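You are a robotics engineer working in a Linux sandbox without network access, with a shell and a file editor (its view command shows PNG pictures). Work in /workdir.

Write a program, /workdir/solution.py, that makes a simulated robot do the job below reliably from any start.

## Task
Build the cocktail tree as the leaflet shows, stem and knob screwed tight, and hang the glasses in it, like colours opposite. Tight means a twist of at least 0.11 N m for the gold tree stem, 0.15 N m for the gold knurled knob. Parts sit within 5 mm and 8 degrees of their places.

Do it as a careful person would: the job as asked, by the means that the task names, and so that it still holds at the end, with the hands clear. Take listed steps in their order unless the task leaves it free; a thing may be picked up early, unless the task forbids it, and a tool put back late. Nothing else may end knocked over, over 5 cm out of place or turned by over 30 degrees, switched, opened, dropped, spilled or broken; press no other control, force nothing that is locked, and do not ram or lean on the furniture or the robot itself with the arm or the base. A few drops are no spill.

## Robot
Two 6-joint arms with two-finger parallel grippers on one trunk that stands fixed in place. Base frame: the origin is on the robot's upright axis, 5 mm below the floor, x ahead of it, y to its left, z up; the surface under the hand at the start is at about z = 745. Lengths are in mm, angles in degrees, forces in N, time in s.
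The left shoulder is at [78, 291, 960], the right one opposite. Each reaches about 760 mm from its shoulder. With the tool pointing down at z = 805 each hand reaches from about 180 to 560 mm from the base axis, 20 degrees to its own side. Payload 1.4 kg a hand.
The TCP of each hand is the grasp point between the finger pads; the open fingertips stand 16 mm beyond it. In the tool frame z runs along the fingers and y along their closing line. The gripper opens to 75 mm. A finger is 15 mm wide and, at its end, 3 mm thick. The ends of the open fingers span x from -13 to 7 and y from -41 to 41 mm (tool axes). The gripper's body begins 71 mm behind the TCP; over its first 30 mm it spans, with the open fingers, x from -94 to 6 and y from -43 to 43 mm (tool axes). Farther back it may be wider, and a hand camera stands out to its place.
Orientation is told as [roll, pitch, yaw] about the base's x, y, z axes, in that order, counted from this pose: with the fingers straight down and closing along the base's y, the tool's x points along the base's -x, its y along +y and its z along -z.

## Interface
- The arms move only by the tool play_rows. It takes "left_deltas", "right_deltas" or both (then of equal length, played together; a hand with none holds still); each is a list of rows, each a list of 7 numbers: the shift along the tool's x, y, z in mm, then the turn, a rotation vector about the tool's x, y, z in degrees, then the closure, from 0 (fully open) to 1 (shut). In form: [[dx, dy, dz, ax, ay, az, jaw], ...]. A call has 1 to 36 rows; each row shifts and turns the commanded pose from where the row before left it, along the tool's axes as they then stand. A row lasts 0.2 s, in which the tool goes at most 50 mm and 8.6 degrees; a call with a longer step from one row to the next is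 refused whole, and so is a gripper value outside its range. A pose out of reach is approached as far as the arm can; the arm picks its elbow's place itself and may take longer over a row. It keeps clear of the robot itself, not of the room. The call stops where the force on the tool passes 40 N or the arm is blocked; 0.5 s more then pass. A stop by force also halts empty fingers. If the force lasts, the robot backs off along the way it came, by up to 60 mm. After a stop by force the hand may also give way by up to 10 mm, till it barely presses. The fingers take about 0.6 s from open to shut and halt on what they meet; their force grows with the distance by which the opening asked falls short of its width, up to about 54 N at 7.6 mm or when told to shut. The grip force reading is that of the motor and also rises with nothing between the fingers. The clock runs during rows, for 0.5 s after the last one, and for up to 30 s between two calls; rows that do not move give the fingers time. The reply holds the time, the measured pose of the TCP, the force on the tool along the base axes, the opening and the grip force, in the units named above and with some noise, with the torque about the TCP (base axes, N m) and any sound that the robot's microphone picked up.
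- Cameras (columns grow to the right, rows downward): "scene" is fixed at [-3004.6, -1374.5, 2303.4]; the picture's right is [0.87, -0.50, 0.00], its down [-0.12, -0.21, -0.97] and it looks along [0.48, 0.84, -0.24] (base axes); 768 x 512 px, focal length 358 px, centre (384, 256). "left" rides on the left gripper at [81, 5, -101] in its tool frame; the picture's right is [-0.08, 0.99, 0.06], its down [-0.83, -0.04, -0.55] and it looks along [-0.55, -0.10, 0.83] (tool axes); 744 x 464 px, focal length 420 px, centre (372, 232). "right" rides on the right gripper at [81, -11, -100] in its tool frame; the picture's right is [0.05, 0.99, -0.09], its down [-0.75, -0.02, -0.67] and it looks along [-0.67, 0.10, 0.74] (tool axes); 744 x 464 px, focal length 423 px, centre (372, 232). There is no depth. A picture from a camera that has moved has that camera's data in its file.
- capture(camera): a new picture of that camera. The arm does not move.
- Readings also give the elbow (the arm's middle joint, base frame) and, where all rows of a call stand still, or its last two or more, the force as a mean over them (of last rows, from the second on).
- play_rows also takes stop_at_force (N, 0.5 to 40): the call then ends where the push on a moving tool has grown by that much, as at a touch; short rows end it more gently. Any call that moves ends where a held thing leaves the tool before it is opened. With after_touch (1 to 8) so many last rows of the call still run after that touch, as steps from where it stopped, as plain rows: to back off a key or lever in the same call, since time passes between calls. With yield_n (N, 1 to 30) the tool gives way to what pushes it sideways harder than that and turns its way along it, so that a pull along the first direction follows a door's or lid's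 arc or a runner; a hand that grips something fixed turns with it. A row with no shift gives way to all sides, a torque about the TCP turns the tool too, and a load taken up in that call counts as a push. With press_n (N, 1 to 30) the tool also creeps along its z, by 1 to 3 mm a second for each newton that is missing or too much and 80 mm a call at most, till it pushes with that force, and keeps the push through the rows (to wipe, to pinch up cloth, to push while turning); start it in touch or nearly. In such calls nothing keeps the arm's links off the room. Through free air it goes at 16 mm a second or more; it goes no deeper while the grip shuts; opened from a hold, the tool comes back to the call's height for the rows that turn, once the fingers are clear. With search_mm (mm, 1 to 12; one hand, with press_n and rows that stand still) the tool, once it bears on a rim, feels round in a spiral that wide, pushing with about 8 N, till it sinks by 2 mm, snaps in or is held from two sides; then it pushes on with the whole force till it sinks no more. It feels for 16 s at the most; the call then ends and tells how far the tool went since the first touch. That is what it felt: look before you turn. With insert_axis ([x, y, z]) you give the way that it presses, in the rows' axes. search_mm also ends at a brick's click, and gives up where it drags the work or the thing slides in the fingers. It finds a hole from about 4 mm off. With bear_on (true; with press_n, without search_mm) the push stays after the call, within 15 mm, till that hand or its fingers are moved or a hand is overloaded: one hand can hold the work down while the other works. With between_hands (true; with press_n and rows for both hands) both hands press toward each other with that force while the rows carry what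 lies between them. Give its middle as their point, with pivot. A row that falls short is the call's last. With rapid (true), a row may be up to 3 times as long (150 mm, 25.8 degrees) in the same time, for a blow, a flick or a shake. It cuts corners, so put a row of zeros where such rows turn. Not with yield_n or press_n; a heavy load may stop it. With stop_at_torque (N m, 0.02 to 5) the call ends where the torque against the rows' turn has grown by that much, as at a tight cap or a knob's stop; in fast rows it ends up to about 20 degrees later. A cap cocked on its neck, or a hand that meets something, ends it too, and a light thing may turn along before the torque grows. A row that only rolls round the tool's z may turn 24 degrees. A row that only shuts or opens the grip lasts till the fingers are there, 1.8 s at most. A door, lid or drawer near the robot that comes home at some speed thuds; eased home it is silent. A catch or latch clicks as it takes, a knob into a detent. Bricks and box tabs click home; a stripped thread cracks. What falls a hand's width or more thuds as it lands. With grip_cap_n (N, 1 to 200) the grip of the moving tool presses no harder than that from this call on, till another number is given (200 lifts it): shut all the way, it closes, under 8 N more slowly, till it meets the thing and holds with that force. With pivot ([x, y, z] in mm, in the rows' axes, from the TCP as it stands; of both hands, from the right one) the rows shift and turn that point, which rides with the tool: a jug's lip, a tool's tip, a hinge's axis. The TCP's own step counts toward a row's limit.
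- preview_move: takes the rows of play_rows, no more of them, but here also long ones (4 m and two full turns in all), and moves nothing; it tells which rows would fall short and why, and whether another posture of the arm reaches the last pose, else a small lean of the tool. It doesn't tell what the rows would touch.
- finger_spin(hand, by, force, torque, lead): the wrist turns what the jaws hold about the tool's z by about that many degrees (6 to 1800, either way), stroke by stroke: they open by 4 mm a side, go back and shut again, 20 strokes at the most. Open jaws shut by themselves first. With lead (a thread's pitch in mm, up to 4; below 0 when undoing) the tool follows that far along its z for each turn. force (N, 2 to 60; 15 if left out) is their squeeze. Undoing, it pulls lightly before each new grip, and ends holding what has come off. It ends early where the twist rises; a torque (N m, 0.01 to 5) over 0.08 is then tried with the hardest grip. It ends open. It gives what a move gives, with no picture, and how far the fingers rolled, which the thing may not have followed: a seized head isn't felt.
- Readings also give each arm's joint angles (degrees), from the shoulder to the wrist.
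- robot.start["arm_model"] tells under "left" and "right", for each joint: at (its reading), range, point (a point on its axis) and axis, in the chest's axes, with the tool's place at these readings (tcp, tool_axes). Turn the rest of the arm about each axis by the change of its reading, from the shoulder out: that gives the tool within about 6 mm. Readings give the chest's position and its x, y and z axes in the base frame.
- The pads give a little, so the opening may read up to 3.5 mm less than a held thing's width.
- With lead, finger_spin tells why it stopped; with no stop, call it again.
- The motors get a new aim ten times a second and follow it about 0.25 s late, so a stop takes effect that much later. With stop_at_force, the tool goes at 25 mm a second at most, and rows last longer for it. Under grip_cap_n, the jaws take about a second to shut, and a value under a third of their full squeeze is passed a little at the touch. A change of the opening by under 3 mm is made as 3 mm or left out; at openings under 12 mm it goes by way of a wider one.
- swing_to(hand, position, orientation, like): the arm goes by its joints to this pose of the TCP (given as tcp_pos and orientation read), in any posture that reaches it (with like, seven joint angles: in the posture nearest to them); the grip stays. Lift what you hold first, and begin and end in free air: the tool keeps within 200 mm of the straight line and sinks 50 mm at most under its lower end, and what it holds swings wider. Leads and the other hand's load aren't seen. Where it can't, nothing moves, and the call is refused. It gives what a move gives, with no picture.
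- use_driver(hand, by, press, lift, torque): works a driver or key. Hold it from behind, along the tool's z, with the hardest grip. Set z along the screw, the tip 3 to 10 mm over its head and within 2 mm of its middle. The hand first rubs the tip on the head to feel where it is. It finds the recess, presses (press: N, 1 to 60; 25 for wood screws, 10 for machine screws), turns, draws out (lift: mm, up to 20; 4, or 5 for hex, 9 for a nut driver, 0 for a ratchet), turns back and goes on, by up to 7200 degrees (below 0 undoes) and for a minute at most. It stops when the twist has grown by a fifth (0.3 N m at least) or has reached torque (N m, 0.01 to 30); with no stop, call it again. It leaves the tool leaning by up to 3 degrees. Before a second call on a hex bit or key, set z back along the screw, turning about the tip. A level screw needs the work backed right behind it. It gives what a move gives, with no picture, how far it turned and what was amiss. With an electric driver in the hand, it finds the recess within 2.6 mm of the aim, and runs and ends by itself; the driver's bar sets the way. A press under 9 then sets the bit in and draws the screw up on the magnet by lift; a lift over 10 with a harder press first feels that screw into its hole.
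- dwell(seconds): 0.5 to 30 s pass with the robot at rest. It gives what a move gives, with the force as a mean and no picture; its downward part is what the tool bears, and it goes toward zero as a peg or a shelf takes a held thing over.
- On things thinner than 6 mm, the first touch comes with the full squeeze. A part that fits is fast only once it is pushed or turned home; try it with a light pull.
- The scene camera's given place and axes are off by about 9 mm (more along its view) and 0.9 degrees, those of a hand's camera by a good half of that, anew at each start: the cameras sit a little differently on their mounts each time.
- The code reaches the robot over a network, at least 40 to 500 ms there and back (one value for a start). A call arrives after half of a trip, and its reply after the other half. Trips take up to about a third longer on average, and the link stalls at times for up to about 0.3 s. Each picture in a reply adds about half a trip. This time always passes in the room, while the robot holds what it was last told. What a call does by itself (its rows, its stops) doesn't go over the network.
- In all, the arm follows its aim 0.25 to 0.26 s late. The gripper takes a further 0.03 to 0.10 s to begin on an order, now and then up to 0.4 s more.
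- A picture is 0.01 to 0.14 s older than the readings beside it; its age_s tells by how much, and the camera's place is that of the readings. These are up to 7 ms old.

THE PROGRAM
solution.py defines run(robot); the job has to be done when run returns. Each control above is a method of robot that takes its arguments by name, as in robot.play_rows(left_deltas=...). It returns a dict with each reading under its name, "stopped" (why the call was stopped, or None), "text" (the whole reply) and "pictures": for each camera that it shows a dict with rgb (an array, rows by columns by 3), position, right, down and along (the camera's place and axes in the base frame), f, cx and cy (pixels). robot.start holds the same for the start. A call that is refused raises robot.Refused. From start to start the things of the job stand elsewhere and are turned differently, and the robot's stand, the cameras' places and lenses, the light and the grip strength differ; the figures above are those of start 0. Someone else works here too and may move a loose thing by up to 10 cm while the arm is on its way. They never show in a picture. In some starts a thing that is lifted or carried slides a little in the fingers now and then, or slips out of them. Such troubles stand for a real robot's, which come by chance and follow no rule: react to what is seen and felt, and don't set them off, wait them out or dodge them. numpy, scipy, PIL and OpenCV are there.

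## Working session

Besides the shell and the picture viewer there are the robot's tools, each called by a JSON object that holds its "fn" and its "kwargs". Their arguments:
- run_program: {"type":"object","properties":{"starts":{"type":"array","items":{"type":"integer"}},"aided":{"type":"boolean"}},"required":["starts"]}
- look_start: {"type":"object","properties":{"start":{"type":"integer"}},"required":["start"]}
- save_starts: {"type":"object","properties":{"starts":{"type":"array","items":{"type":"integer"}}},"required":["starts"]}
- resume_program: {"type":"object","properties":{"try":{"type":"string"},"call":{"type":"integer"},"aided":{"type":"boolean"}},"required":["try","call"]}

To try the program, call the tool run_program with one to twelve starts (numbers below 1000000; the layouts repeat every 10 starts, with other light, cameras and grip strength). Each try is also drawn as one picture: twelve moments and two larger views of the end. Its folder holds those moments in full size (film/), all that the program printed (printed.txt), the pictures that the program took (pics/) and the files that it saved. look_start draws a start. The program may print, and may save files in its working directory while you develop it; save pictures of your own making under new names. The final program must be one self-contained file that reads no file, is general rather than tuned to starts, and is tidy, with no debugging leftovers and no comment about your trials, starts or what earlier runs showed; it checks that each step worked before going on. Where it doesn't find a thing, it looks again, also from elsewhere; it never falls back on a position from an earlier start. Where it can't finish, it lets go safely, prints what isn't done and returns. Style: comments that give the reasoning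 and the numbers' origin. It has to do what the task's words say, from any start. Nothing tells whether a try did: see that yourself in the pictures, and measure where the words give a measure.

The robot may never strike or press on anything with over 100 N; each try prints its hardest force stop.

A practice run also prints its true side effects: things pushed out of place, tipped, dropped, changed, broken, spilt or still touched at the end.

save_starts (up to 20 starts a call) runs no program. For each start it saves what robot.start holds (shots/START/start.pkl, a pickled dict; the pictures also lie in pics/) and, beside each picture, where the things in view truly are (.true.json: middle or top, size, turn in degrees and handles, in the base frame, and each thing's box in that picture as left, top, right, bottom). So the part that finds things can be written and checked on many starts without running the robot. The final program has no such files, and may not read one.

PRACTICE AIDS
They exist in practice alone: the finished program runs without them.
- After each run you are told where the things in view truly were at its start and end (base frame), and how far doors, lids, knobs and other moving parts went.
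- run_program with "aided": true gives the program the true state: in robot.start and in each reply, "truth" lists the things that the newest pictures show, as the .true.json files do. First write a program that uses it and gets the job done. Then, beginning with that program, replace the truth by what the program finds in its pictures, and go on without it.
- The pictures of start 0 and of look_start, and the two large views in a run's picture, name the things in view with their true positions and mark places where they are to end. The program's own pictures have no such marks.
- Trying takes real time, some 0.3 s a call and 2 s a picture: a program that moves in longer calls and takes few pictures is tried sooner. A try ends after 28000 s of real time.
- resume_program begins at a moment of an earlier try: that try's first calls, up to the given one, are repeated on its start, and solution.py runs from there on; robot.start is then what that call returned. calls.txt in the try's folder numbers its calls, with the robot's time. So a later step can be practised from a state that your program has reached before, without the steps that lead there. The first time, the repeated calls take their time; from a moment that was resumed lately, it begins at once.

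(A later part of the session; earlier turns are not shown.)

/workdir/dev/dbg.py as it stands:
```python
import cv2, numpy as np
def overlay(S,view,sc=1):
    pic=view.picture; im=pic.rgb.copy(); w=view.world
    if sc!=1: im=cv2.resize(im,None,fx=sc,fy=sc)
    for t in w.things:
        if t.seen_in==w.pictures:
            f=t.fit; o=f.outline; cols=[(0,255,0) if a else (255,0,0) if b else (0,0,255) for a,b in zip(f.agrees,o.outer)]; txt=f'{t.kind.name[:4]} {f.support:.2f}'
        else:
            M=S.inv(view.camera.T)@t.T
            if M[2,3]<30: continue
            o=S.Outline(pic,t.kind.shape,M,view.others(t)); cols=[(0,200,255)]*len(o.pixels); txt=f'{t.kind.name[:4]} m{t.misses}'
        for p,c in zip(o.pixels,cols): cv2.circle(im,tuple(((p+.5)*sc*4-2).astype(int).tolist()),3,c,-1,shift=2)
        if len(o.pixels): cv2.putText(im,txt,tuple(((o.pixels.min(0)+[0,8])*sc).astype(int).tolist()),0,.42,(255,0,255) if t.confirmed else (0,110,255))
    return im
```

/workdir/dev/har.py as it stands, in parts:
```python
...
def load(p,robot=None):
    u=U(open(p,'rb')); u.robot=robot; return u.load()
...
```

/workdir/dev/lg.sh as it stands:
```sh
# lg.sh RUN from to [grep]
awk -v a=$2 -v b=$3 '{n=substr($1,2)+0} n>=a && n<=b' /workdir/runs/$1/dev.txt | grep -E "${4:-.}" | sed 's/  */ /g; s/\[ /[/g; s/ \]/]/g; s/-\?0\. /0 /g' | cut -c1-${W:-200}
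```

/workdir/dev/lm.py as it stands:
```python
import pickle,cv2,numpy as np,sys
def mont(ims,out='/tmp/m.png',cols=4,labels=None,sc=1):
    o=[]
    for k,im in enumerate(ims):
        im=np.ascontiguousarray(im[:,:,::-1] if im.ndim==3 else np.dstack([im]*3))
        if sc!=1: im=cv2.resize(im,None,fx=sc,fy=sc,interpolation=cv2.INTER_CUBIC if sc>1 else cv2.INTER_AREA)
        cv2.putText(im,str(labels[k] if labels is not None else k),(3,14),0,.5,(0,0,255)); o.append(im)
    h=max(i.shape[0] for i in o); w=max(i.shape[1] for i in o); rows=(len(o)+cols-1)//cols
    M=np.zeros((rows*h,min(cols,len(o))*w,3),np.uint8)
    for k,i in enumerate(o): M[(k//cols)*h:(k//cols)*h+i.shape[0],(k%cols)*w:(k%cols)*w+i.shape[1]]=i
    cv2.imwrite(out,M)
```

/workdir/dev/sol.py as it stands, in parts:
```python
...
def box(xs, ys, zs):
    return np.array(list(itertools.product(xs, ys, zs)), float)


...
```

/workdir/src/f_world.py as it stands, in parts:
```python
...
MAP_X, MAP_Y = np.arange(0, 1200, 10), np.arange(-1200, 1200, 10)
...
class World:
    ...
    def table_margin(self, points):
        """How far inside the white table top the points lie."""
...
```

```bash
cd /workdir/dev; W=150 bash lg.sh 025_start21 100 790 ">> (pick|put|lay|make|draw|set|verify)|##|STOP" | tail -62; W=200 bash lg.sh 025_start4 845 853
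```

```text
[111 164] >> draw_foot
[134 193] >> set_aside knob[563.4 -295.9 758.7]
[134 193] >> pick right knob[563.4 -295.9 758.7] 
[143 204] >> put_down right stop[420 -380 747.2][0 0 1.] 
[153 218] >> set_aside purple glass[770.8 -276.5 784.5]
[153 218] >> pick right purple glass[770.8 -276.5 784.5] 
[164 234] >> put_down right stop[420 180 747.5][0 0 1.] 
[171 246] >> set_aside branch[762.7 215.4 766.3]
[171 246] >> make_way branch[762.7 215.4 766.3]
[174 256] >> pick left branch[762.4 215.5 766.1] 
[186 269] >> lay_down left
[186 269] >> put_down left stop[508.1 347.5 761.3][0.8 -0.4 -0.5] 
[194 280] >> set_aside branch[718.2 330.4 759.6]
[194 280] >> pick left branch[718.2 330.4 759.6] 
[207 297] >> put_down left stop[395.1 356.8 768.8][0.1 0.2 1.] 
[215 309] >> pick right stem[399.1 60.6 826.6] 
[242 344] ## press ('stem', 0) [0.2 -0.2 14.6 0.4 0.1] -> [-1.4 -0.3 5.1 0.6 0.2] True
[345 507] >> verify 
[348 513] >> pick right hub[618.5 -442. 760.9] 
[367 541] ## press ('hub', 0) [0.1 0.5 38.7 0.8 -0.3] -> [-0.2 -1.1 1.1 0.6 -0.1] True
[374 545] >> verify 
[374 545] >> pick right knob[419.6 -379.8 769.7] 
[394 576] ## press ('knob', 0) [-0.1 0.4 14.8 0.3 0.5] -> [0.1 -0.8 6.1 -0.9 0.2] True
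[539 802] >> verify 
[542 810] >> pick left branch[426.2 402.2 753.2] 
[552 823] >> put_down left stop[336.8 104.9 768.5][0.2 -0.1 1.] 
[559 833] >> pick right branch[381.1 78.8 753.5] 
[579 862] ## press ('branch', 0) [-0.1 0.2 24. 0.8 -0.3] -> [-0.1 -0.3 0.4 0.7 -0.4] True
[586 866] >> verify 
[586 866] >> pick left branch[513.4 288.7 764.9] 
[600 888] >> put_down left stop[344.8 21.6 762.][0 0 -1.] 
[609 902] >> pick right branch[379.7 60.9 764.9] 
[617 919] >> put_down right stop[355.1 -443.2 768.6][0.5 0.8 0.4] 
[625 935] >> pick right branch[380 -400 753.4] 
[629 943] ## TROUBLE the branch is not where it was ['fit:2206', 'fetch:1877', 'pick:1800', 'approach:1789']
[683 1056] >> pick left branch[581.8 213.7 753.2] 
[692 1068] >> put_down left stop[423.2 55.1 768.7][-0.2 0.1 1.] 
[699 1079] >> pick right branch[380.2 79.6 753.6] 
[726 1128] ## press ('branch', 3) [-0.5 0.3 22.4 -0.2 0.4] -> [0.4 0 -0.4 -0.3 0.5] True
[733 1136] >> verify 
[733 1136] >> pick right branch[528. 45.6 752.9] 
[767 1184] ## press ('branch', 1) [-0.2 0.3 22.2 0.6 0.4] -> [-0.7 0.8 -0.6 0.7 0.5] True
[774 1190] >> verify 
[845 1224] r 1 [0 0 0 0 0 0.] 0.08 -> [358.8 168. 968.7] [-4.5 -44.5 83.3] F [-0.3 -1.2 -0.6] t 0.0 w 69.1 0.1 
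[846 1225] r 4 [-1.5 -0.5 -37.6 0 0 -0.] 0.08 -> [353.5 145.9 996.] [-4.6 -44.5 83.1] F [3.4 4. 1.2] t -0.03 w 69.1 0.0 
[847 1225] PIC 182 r 0.4s 10 purp[0.6 -2.3 0.1 1.6 -3.3 0.] s0.61/0.50
[848 1225] PIC 183 l 0.4s 12 
[848 1225] >> verify 
[849 1231] l 36 [-112.4 51.6 -93.6 20.2 10.6 59.6] 0.0 -> [167.2 39.1 1530.1] [-110.2 2.8 34.3] F [-0.5 0.1 1.8] t -0.05 w 75.0 0.0 
[849 1231] ## TROUBLE play_rows was refused: row 1 steps farther than a row can; nothing moved ['travel:1314', 'freely:1305', 'play:1295', 'call:1281']
[850 1234] r {'seconds': 2} -> [353.4 146. 995.7] [-4.6 -44.5 83.1] F [1.6 2. 0.] t -0.06 w 69.1 0.0 
[851 1238] l 18 [-25.8 571.6 93.5 -82.8 3.1 76.1] 0.0 -> [304.8 364.9 1108.5] [-0.5 -40.4 15.7] F [1.5 -0.7 3.] t 0.03 w 75.0 0.0 
[852 1239] l {'position': [304.8, 364.9, 1108.5], 'orientation': [-0.49999999999999595, -40.399999999999984, 15.699999999999998], 'like': [-14.959515643547316, -24.779169937211925, 0.0, 99.93976801464
[853 1243] r 17 [206.8 -399.9 -351.5 65.6 8.8 68.6] 0.08 -> [302.9 -363.5 1109.5] [-0.1 -40.4 -14.5] F [0.9 0.1 1.2] t 0.02 w 69.1 0.1 
[853 1243] ## END 11 pics 183 cpu 88
```

```bash
cd /workdir/dev; W=190 bash lg.sh 025_start21 616 632; cat ov2.py | head -30; W=220 bash lg.sh 025_start4 815 834 | grep " l " | cut -c1-220
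```

```text
[616 919] r 4 [-21.3 -1.6 -20.8 0 0 -0.] 1.0 -> [349.6 27.2 797.] [-4.1 -43.9 54.6] F [-0.1 -0.7 -1.7] t 0.03 w 10.9 52.1 
[617 919] PIC 95 r 0.3s 4 rest m1; HELD bran[1.2 0.2 0 -0.3 0.2 0.1] s0.78/0.58
[617 919] >> put_down right stop[355.1 -443.2 768.6][0.5 0.8 0.4] 
[618 927] r 36 [-280.4 -611.5 -14.6 40.1 55.9 110.8] 1.0 -> [381.8 -407.5 890.5] [26.7 34.9 -65.8] F [0.5 1.5 0.5] t -0.04 w 10.9 52.1 
[619 929] r 7 [-37.1 -36.4 -30.6 -21.3 20.3 31.4] 1.0 -> [343.3 -447.6 863.8] [21.7 67.1 -98.1] F [-0.1 0.9 -0.5] t 0.03 w 10.9 51.3 
[620 929] PIC 96 r 0.2s 3 rest m1; HELD bran[-0.3 0 0.2 0.1 0.2 0.1] s0.74/0.57
[621 931] r 3 [-20.3 -2. 8.7 -0.3 1.2 1.2] 1.0 -> [343.1 -446.7 842.7] [19. 69.3 -101.4] F [-0.7 0.8 0.7] t 0.04 w 10.9 52.1 
[622 932] r 4 [-10.1 0.1 4.3 0.1 -0.3 -0.7] 1.0 -> [344.1 -446.6 833.6] [19.9 69.3 -100.3] F [-2.1 3.3 1.9] t 0.0 w 10.9 51.4 
[623 934] r 1 [0 0 0 0 0 0.] 0.67 -> [344.2 -447.4 832.8] [20.4 69. -100.] F [-0.4 1.2 0.4] t 0.03 w 25.1 0.0 heard: thud
[624 935] r 4 [-0.4 0.7 -37.8 0 -0.3 0.1] 0.67 -> [327.4 -478.4 845.4] [20.7 68.7 -100.2] F [-1. 1.9 1.5] t -0.01 w 25.1 0.0 heard: thud
[625 935] PIC 97 r 0.3s 2 rest m1; bran m1
[625 935] >> pick right branch[380 -400 753.4] 
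[626 942] r 28 [-45.1 43.5 61.2 50 -26.6 -175.9] 0.4 -> [374.8 -415.4 816.4] [-1.7 -1.4 64.7] F [-4.1 1. -0.2] t -0.06 w 44.9 0.0 
[627 942] PIC 98 r 0.2s 1 rest m1; bran m2
[628 943] r 3 [-2.1 -1.9 -64.7 0 0 0.] 0.4 -> [375.6 -414. 878.6] [-1.3 -1.3 64.9] F [-0.1 0.5 -1.4] t -0.01 w 44.9 0.0 
[629 943] PIC 99 r 0.3s 3 rest m1; GONE branch
[629 943] ## TROUBLE the branch is not where it was ['fit:2206', 'fetch:1877', 'pick:1800', 'approach:1789']
[630 946] r {'seconds': 2} -> [375.9 -414.1 878.4] [-1.3 -1.3 64.9] F [-0.9 -0.6 -1.1] t -0.03 w 44.9 0.2 
[630 946] CHECKPOINT 
[630 946] >> look_anew branch rest[677.3 196.7 760.1]
[631 950] r 14 [-12.3 31.8 -244.9 23.9 -26.1 79.7] 0.4 -> [300 -364.6 1105.] [-1.1 -39.8 -14.5] F [1.6 1.1 -2.4] t -0.08 w 44.9 0.1 
[632 953] l 12 [-47.7 -265.6 292.1 -2.9 15.8 -4.9] 0.0 -> [560.7 157. 903.3] [-0.3 -23.6 20.6] F [-8.3 3.4 -2.2] t -0.03 w 74.9 0.0 
"""ov2.py run.start:pic ..."""
import sys,cv2
from lm import mont
a=sys.argv[1:]; n=len(a)
mont([cv2.imread('/workdir/runs/%s/ov/%s.jpg'%tuple(x.replace('.','_start').split(':')))[...,::-1] for x in a],cols=3 if n>4 else 2,labels=a,sc=.66 if n>4 else 1)
[816 1179] l 1 [-0.4 7.1 -9.5 0.1 0.5 0.1] 1.0 -> [386.9 295.3 959.6] [-1.3 -49.3 48.2] F [2.9 -0.5 -1.] t 0.03 w 55.0 12.5 
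[817 1180] l 1 [0 0 0 0 0 0.] 0.08 -> [384.7 296. 959.1] [-0.6 -49. 47.7] F [1.1 0 -0.4] t 0.03 w 69.0 0.1 
[818 1181] l 4 [0.9 0 -37.9 -0.2 0.1 0.] 0.08 -> [363.2 275. 981.7] [-0.1 -48.6 47.2] F [-2.2 3.2 -3.2] t -0.03 w 69.0 0.1 
[819 1181] PIC 173 l 0.3s 7 bran m4; bran m4
[821 1185] l 8 [-89.3 107.5 -93.9 21. 10.2 24.] 0.08 -> [294.4 365. 1110.7] [0.1 -39.8 14.7] F [-2.9 0.8 -3.9] t -0.08 w 69.0 0.2 
[831 1210] l 36 [22.6 -18.5 -57.6 -6.6 2.9 -81.7] 0.0 -> [145.8 109.8 1121.] [-27.7 -31.3 18.2] F [2.2 -0.9 3.1] t -0.1 w 75.0 0.0 
[832 1211] l 5 [24.4 51.4 51.3 -14.7 -12.9 18.1] 0.0 -> [157.2 150.1 1070.] [-13. -45.2 9.5] F [-2. -2.7 2.8] t 0.03 w 75.0 0.0 
[833 1212] l {'position': [157.2, 150.1, 1070.0], 'orientation': [-13.000000000000004, -45.199999999999996, 9.500000000000002], 'like': [86.39606401381907, -31.764790851124598, 0.0, 111.27934999854159, 87.9433526458149, 
[834 1212] PIC 177 l 0.5s 13 
```

```bash
cd /workdir/dev; grep -n "PIC" ../runs/025_start21/dev.txt | awk -F'[][ ]' '$2>=174 && $2<=195' | cut -c1-170; python3 ov2.py 025.21:96 025.21:97 025.21:42 025.21:43
```

```text
214:[174 256] PIC 37 l 0.2s 3 
217:[176 260] PIC 38 l 0.2s 1 
227:[186 269] PIC 39 l 0.1s 1 HELD bran[ 1.6  6.1  5.8 -2.1  4.8 -3.1] s0.97/0.47
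231:[188 273] PIC 40 l 0.7s 2 bran[ 6.5  5.6  0.   0.1 -0.1 -3.4] s0.76/0.69; HELD bran[-0.2  0.1  0.2 -0.   0.1  0. ] s0.96/0.51
237:[194 280] PIC 41 l 0.9s 5 rest[-26.3   4.4  -0.    0.   -0.   -5.9] s1.00/0.28; bran[-3.1 -4.3 -0.   0.1 -0.   0.6] s0.95/0.58; bran[16.1 -8.7  1.8 26.1 55.7 -1.4] s0
```

View /tmp/m.png

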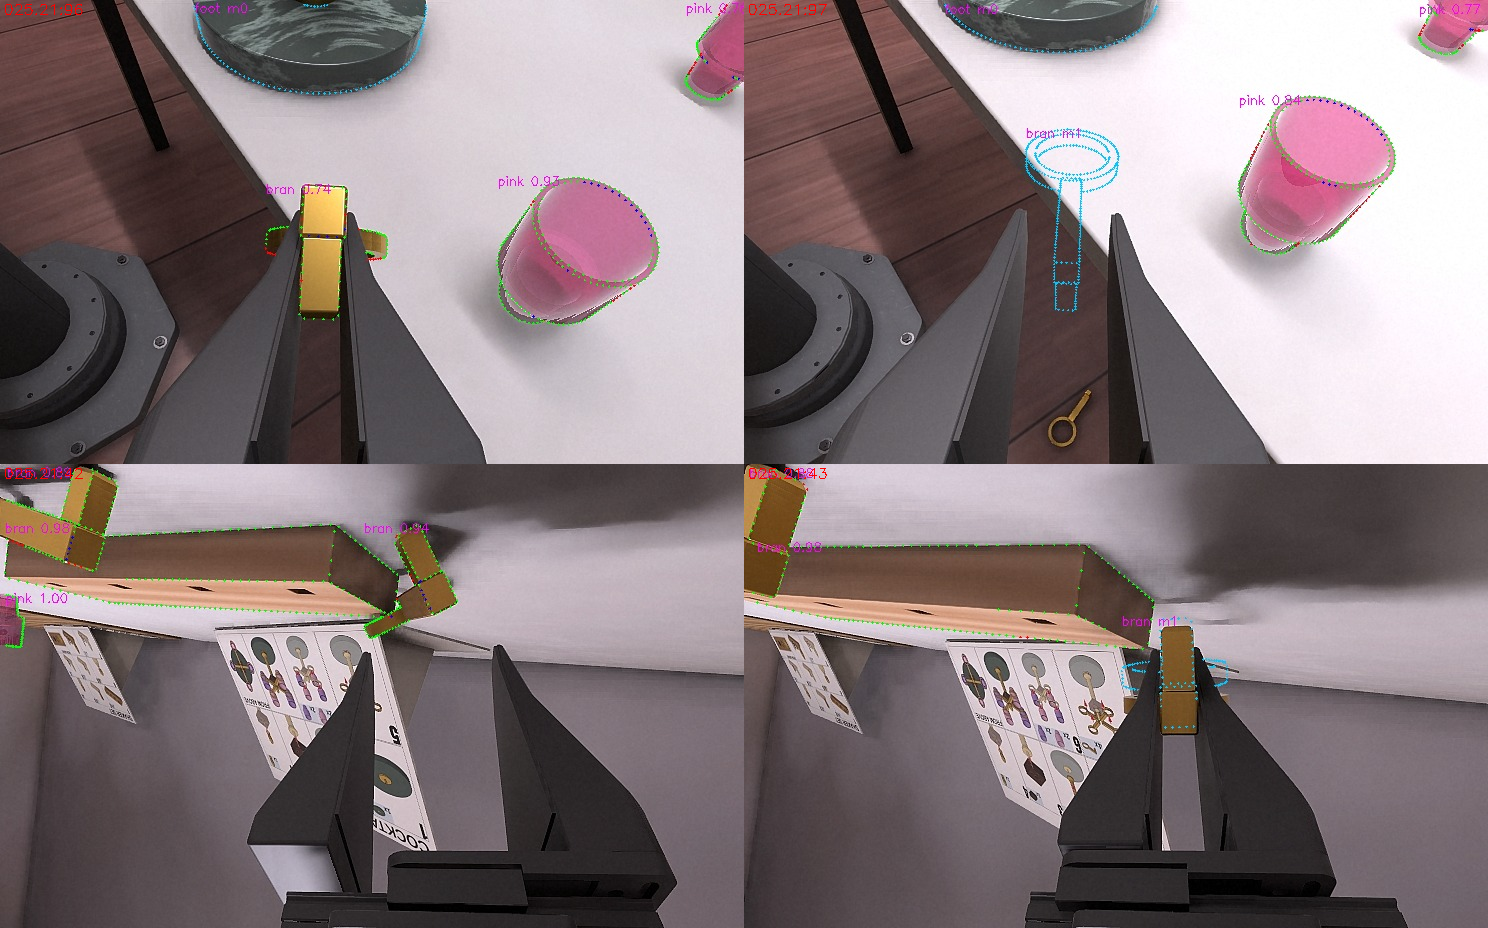

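```bash
cd /workdir/dev; sed -n 1,9p ../src/f_world.py; sed -n 171,216p ../src/f_world.py; sed -n 353,370p ../src/f_world.py; cat > tm.py <<'EOF'
"""table maps: tm.py RUN[:ck]..."""
from har import *
from lm import mont
import glob
ims=[]
for a in sys.argv[1:]:
    r=a.replace('.','_start').split(':'); ck=r[1] if len(r)>1 else max(int(os.path.basename(f)[:-4]) for f in glob.glob(f'/workdir/runs/{r[0]}/ck/*'))
    w=load(f'/workdir/runs/{r[0]}/ck/{ck}.pkl').world
    m=w.table_margin(box(MAP_X,MAP_Y,[0])).reshape(w.white.shape)
    im=np.zeros(m.shape+(3,),np.uint8); n=w.white+w.not_white
    im[...,1]=np.where(n>0,255*w.white/np.maximum(n,1),0); im[...,0]=np.where(n>0,255*w.not_white/np.maximum(n,1),0); im[...,2]=(m>0)*200
    ims.append(cv2.resize(im[::-1,::-1],None,fx=2,fy=2,interpolation=0))
mont(ims,cols=3,labels=sys.argv[1:],sc=1)
EOF
python3 tm.py 025.21:586 025.21:134 025.33 025.3 025.4 025.9 025.15 025.26 025.37
```

```text
# ======================================================================================================
# The world: one Kalman filter over both arms' errors, the cameras' mounts and the things' poses
# ======================================================================================================

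PLATE = Shape().add_piece(box((-80, 152), (-440, 440), (800, 885)), BLACK)  # carries the arms; from pictures
GOLD_GROUND = Shape().add_turned([(radius + 2, z) for radius, z in BOSS], GOLD)  # no gold edge shows against it
MAP_X, MAP_Y = np.arange(0, 1200, 10), np.arange(-1200, 1200, 10)


    def table_margin(self, points):
        """How far inside the white table top the points lie."""
        top = cv2.morphologyEx((self.white > self.not_white).astype(np.uint8), cv2.MORPH_OPEN, np.ones((3, 3)))
        count, labels, stats, _ = cv2.connectedComponentsWithStats(top)
        if count < 2:
            return np.zeros(len(points))
        cells = np.argwhere(labels == 1 + stats[1:, cv2.CC_STAT_AREA].argmax())
        edges = ConvexHull(np.c_[MAP_X[cells[:, 0]], MAP_Y[cells[:, 1]]]).equations
        return -(np.asarray(points)[:, :2] @ edges[:, :2].T + edges[:, 2]).max(1)

    # ---- taking in a picture

    def see(self, arm, data):
        self.pictures += 1
        arm.read = camera_pose(data) @ inv(arm.told_mount)  # the same reading, with more digits
        # What the error model leaves over (about 0.5 mm and 0.15 degrees) is remembered only for nearby postures.
        q = arm.joints(arm.read)
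        memory, wobble = np.exp(-0.05 - norm(q - arm.pictured_at) / 50), arm.slots[-6:]
        arm.wobble, arm.pictured_at = arm.wobble * memory, q
        self.P[wobble] *= memory
        self.P[:, wobble] *= memory
        self.P[np.ix_(wobble, wobble)] += (1 - memory ** 2) * spread(0.6, 0.15)
        view = View(self, arm, Picture(data, arm.whites))
        view.fit_fingers()
        order = sorted(self.things, key=lambda t: (t is not arm.held, not t.confirmed, KINDS.index(t.kind)))
        # A thing that does not fit at first gets a second chance once the others have pinned the camera down.
        for thing in [t for t in order if view.track(t, False) is False]:
            if view.track(thing, True) is False:
                thing.misses += 1
        view.map_table()
        for thing in order:
            if thing.kind is BRANCH and thing.parent is self.table and thing.seen_in == self.pictures:
                view.challenge(thing)
        view.discover()
        for thing in list(self.things):
            if thing.parent is self.table and thing.kind is not FOOT and self.is_phantom(thing):
                self.forget(thing)
        return view

    def is_phantom(self, thing):
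        """Whether a thing has been missed too often, or would have to lie inside the foot or the rest."""
        points = apply(thing.T, thing.kind.skin)
        return thing.misses > (2 if thing.confirmed else 0) or any(
            (other.kind.shape.distance(apply(inv(other.T), points)) < -1).mean() > 0.35
            for other in self.loose(FOOT, REST) if other is not thing and other.seen_in == self.pictures)

    def map_table(self):
        """Counts for each cell of the table's plane how often it looked white and how often not."""
        picture, world = self.picture, self.world
        grid = np.stack([*np.meshgrid(MAP_X, MAP_Y, indexing="ij"), np.full(world.white.shape, world.height)], -1)
        points = apply(inv(self.camera.T), grid)
        pixels = picture.project(points)
        shows = picture.inside(pixels, 2) & (points[..., 2] > 50) & (norm(points, axis=-1) < 2.5 * (
            self.camera.T[2, 3] - world.height)) & (sample(picture.paint(self.others(), 6), pixels) == 0)
        white = (sample(picture.chroma, pixels) < 0.09) & (sample(picture.bright, pixels) > 0.45 * np.percentile(
            picture.bright[::8, ::8], 90))
        world.white += shows & white
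        world.not_white += shows & ~white

    def on_plane(self, pixel, height):
        C = self.camera.T
        ray = C[:3, :3] @ self.picture.rays(pixel)
        return C[:3, 3] + ray * (self.world.height + height - C[2, 3]) / min(ray[2], -1e-3)
```

View /tmp/m.png

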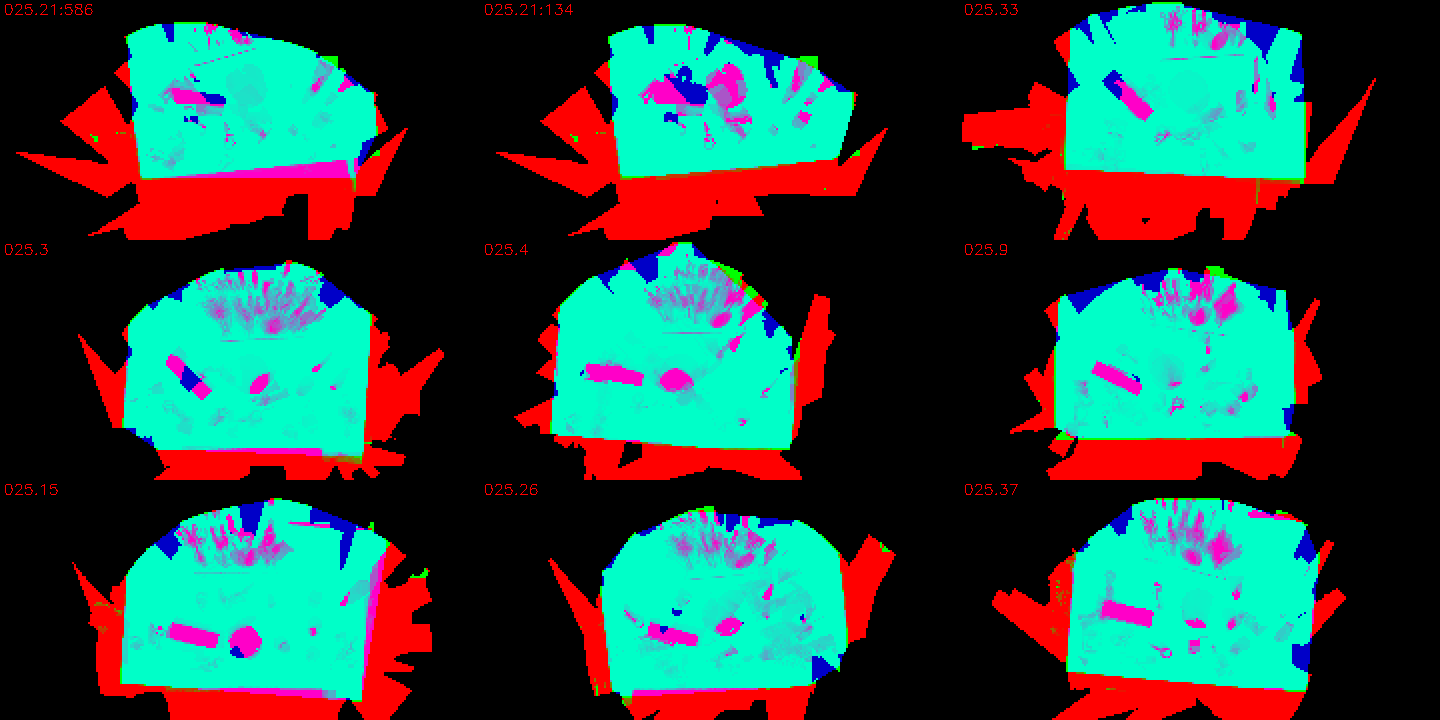

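```bash
cd /workdir/runs; grep -h "out of reach" 02[2-5]_*/dev.txt | grep -v TROUBLE | sed 's/F \[.*w [0-9.]* [0-9.]*//' | cut -c1-330 | head -12; sed -n 1,103p ../src/a_base.py | grep -v '^$' | head -120
```

```text
"""Builds the cocktail tree and hangs the glasses in it.
Lengths are in mm and angles in degrees unless a name says otherwise. Poses are 4 x 4 matrices.
"""
import collections
import copy
import functools
import itertools
import cv2
import numpy as np
from scipy.sparse.csgraph import dijkstra
from scipy.spatial import ConvexHull, cKDTree
from scipy.spatial.transform import Rotation
# ======================================================================================================
# Geometry
# ======================================================================================================
X, Y, Z = np.eye(3)
DEG = np.pi / 180
norm = np.linalg.norm
def unit(v):
    v = np.asarray(v, float)
    return v / (norm(v, axis=-1, keepdims=True) + 1e-12)
def rot(vector):
    """Rotation matrix of a rotation vector."""
    return cv2.Rodrigues(np.asarray(vector, float) * DEG)[0]
def rotvec(R):
    return Rotation.from_matrix(R[:3, :3]).as_rotvec() / DEG
def angle_between(a, b):
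    return np.arccos(np.clip(unit(a) @ unit(b), -1, 1)) / DEG
def swing(a, b):
    """The smallest rotation that takes direction a to direction b."""
    axis = np.cross(a, b)
    if norm(axis) < 1e-9:
        axis = np.cross(a, X if abs(unit(a)[0]) < 0.9 else Y)
    return rot(unit(axis) * angle_between(a, b))
def pose(R=None, p=None):
    T = np.eye(4)
    if R is not None:
        T[:3, :3] = R[:3, :3]
    if p is not None:
        T[:3, 3] = p
    return T
def inv(T):
    return pose(T[:3, :3].T, -T[:3, :3].T @ T[:3, 3])
def apply(T, points):
    return np.asarray(points, float) @ T[:3, :3].T + T[:3, 3]
def shifted(T, by):
    return pose(T, T[:3, 3] + by)
def nudged(T, step):
    """T shifted by step[:3] and turned about its own origin by step[3:], both in its parent's axes."""
    return pose(rot(step[3:6]) @ T[:3, :3], T[:3, 3] + step[:3])
def step_between(A, B):
    """The step for which nudged(A, step) is B."""
    return np.r_[B[:3, 3] - A[:3, 3], rotvec(B[:3, :3] @ A[:3, :3].T)]
def step_map(R, lever=(0, 0, 0)):
    """6 x 6 matrix that re-expresses a step through R and refers it to a point `lever` away."""
    M = np.zeros((6, 6))
    M[:3, :3] = M[3:, 3:] = R[:3, :3]
    M[:3, 3:] = np.cross(R[:3, :3].T, lever).T * DEG
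    return M
def spread(shift, turn):
    """Covariance of a step from standard deviations (numbers or triples)."""
    return np.diag(np.r_[np.broadcast_to(shift, 3), np.broadcast_to(turn, 3)].astype(float) ** 2)
def circle(count, phase=0.0):
    a = (np.arange(count) + phase) * 2 * np.pi / count
    return np.c_[np.cos(a), np.sin(a), np.zeros(count)]
def box(xs, ys, zs):
    return np.array(list(itertools.product(xs, ys, zs)), float)
```

```bash
cd /workdir/runs; grep -c "'position'" 02[2-5]_*/dev.txt | tr '\n' ' '; grep -h "'like'" 02[2-5]_*/dev.txt | sed "s/.*'position': \(\[[^]]*\]\).*'like': \(\[[^]]*\]\).*/\1 \2/" | sed 's/\.[0-9]*//g'; grep -n "^ *8\(31\|32\|49\)\b" 025_start4/calls.txt | cut -c1-400
```

```text
022_start13/dev.txt:0 022_start15/dev.txt:0 022_start5/dev.txt:0 022_start6/dev.txt:1 022_start7/dev.txt:1 022_start9/dev.txt:0 023_start1/dev.txt:0 023_start13/dev.txt:0 023_start2/dev.txt:0 023_start5/dev.txt:0 023_start7/dev.txt:1 023_start8/dev.txt:0 025_start15/dev.txt:0 025_start21/dev.txt:0 025_start26/dev.txt:0 025_start3/dev.txt:0 025_start33/dev.txt:0 025_start37/dev.txt:0 025_start4/dev.txt:2 025_start9/dev.txt:0 [248, 61, 889] [46, 17, 0, 105, 55, 88, 27]
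[351, 212, 1025] [26, -14, 0, 111, 49, 114, 28]
[390, 172, 1037] [33, 8, 0, 86, 71, 130, 66]
[157, 150, 1070] [86, -31, 0, 111, 87, 135, 85]
[304, 364, 1108] [-14, -24, 0, 99, 64, 89, 0]
831:831 1210.0 s play_rows
832:832 1211.2 s play_rows
849:849 1230.9 s play_rows
```

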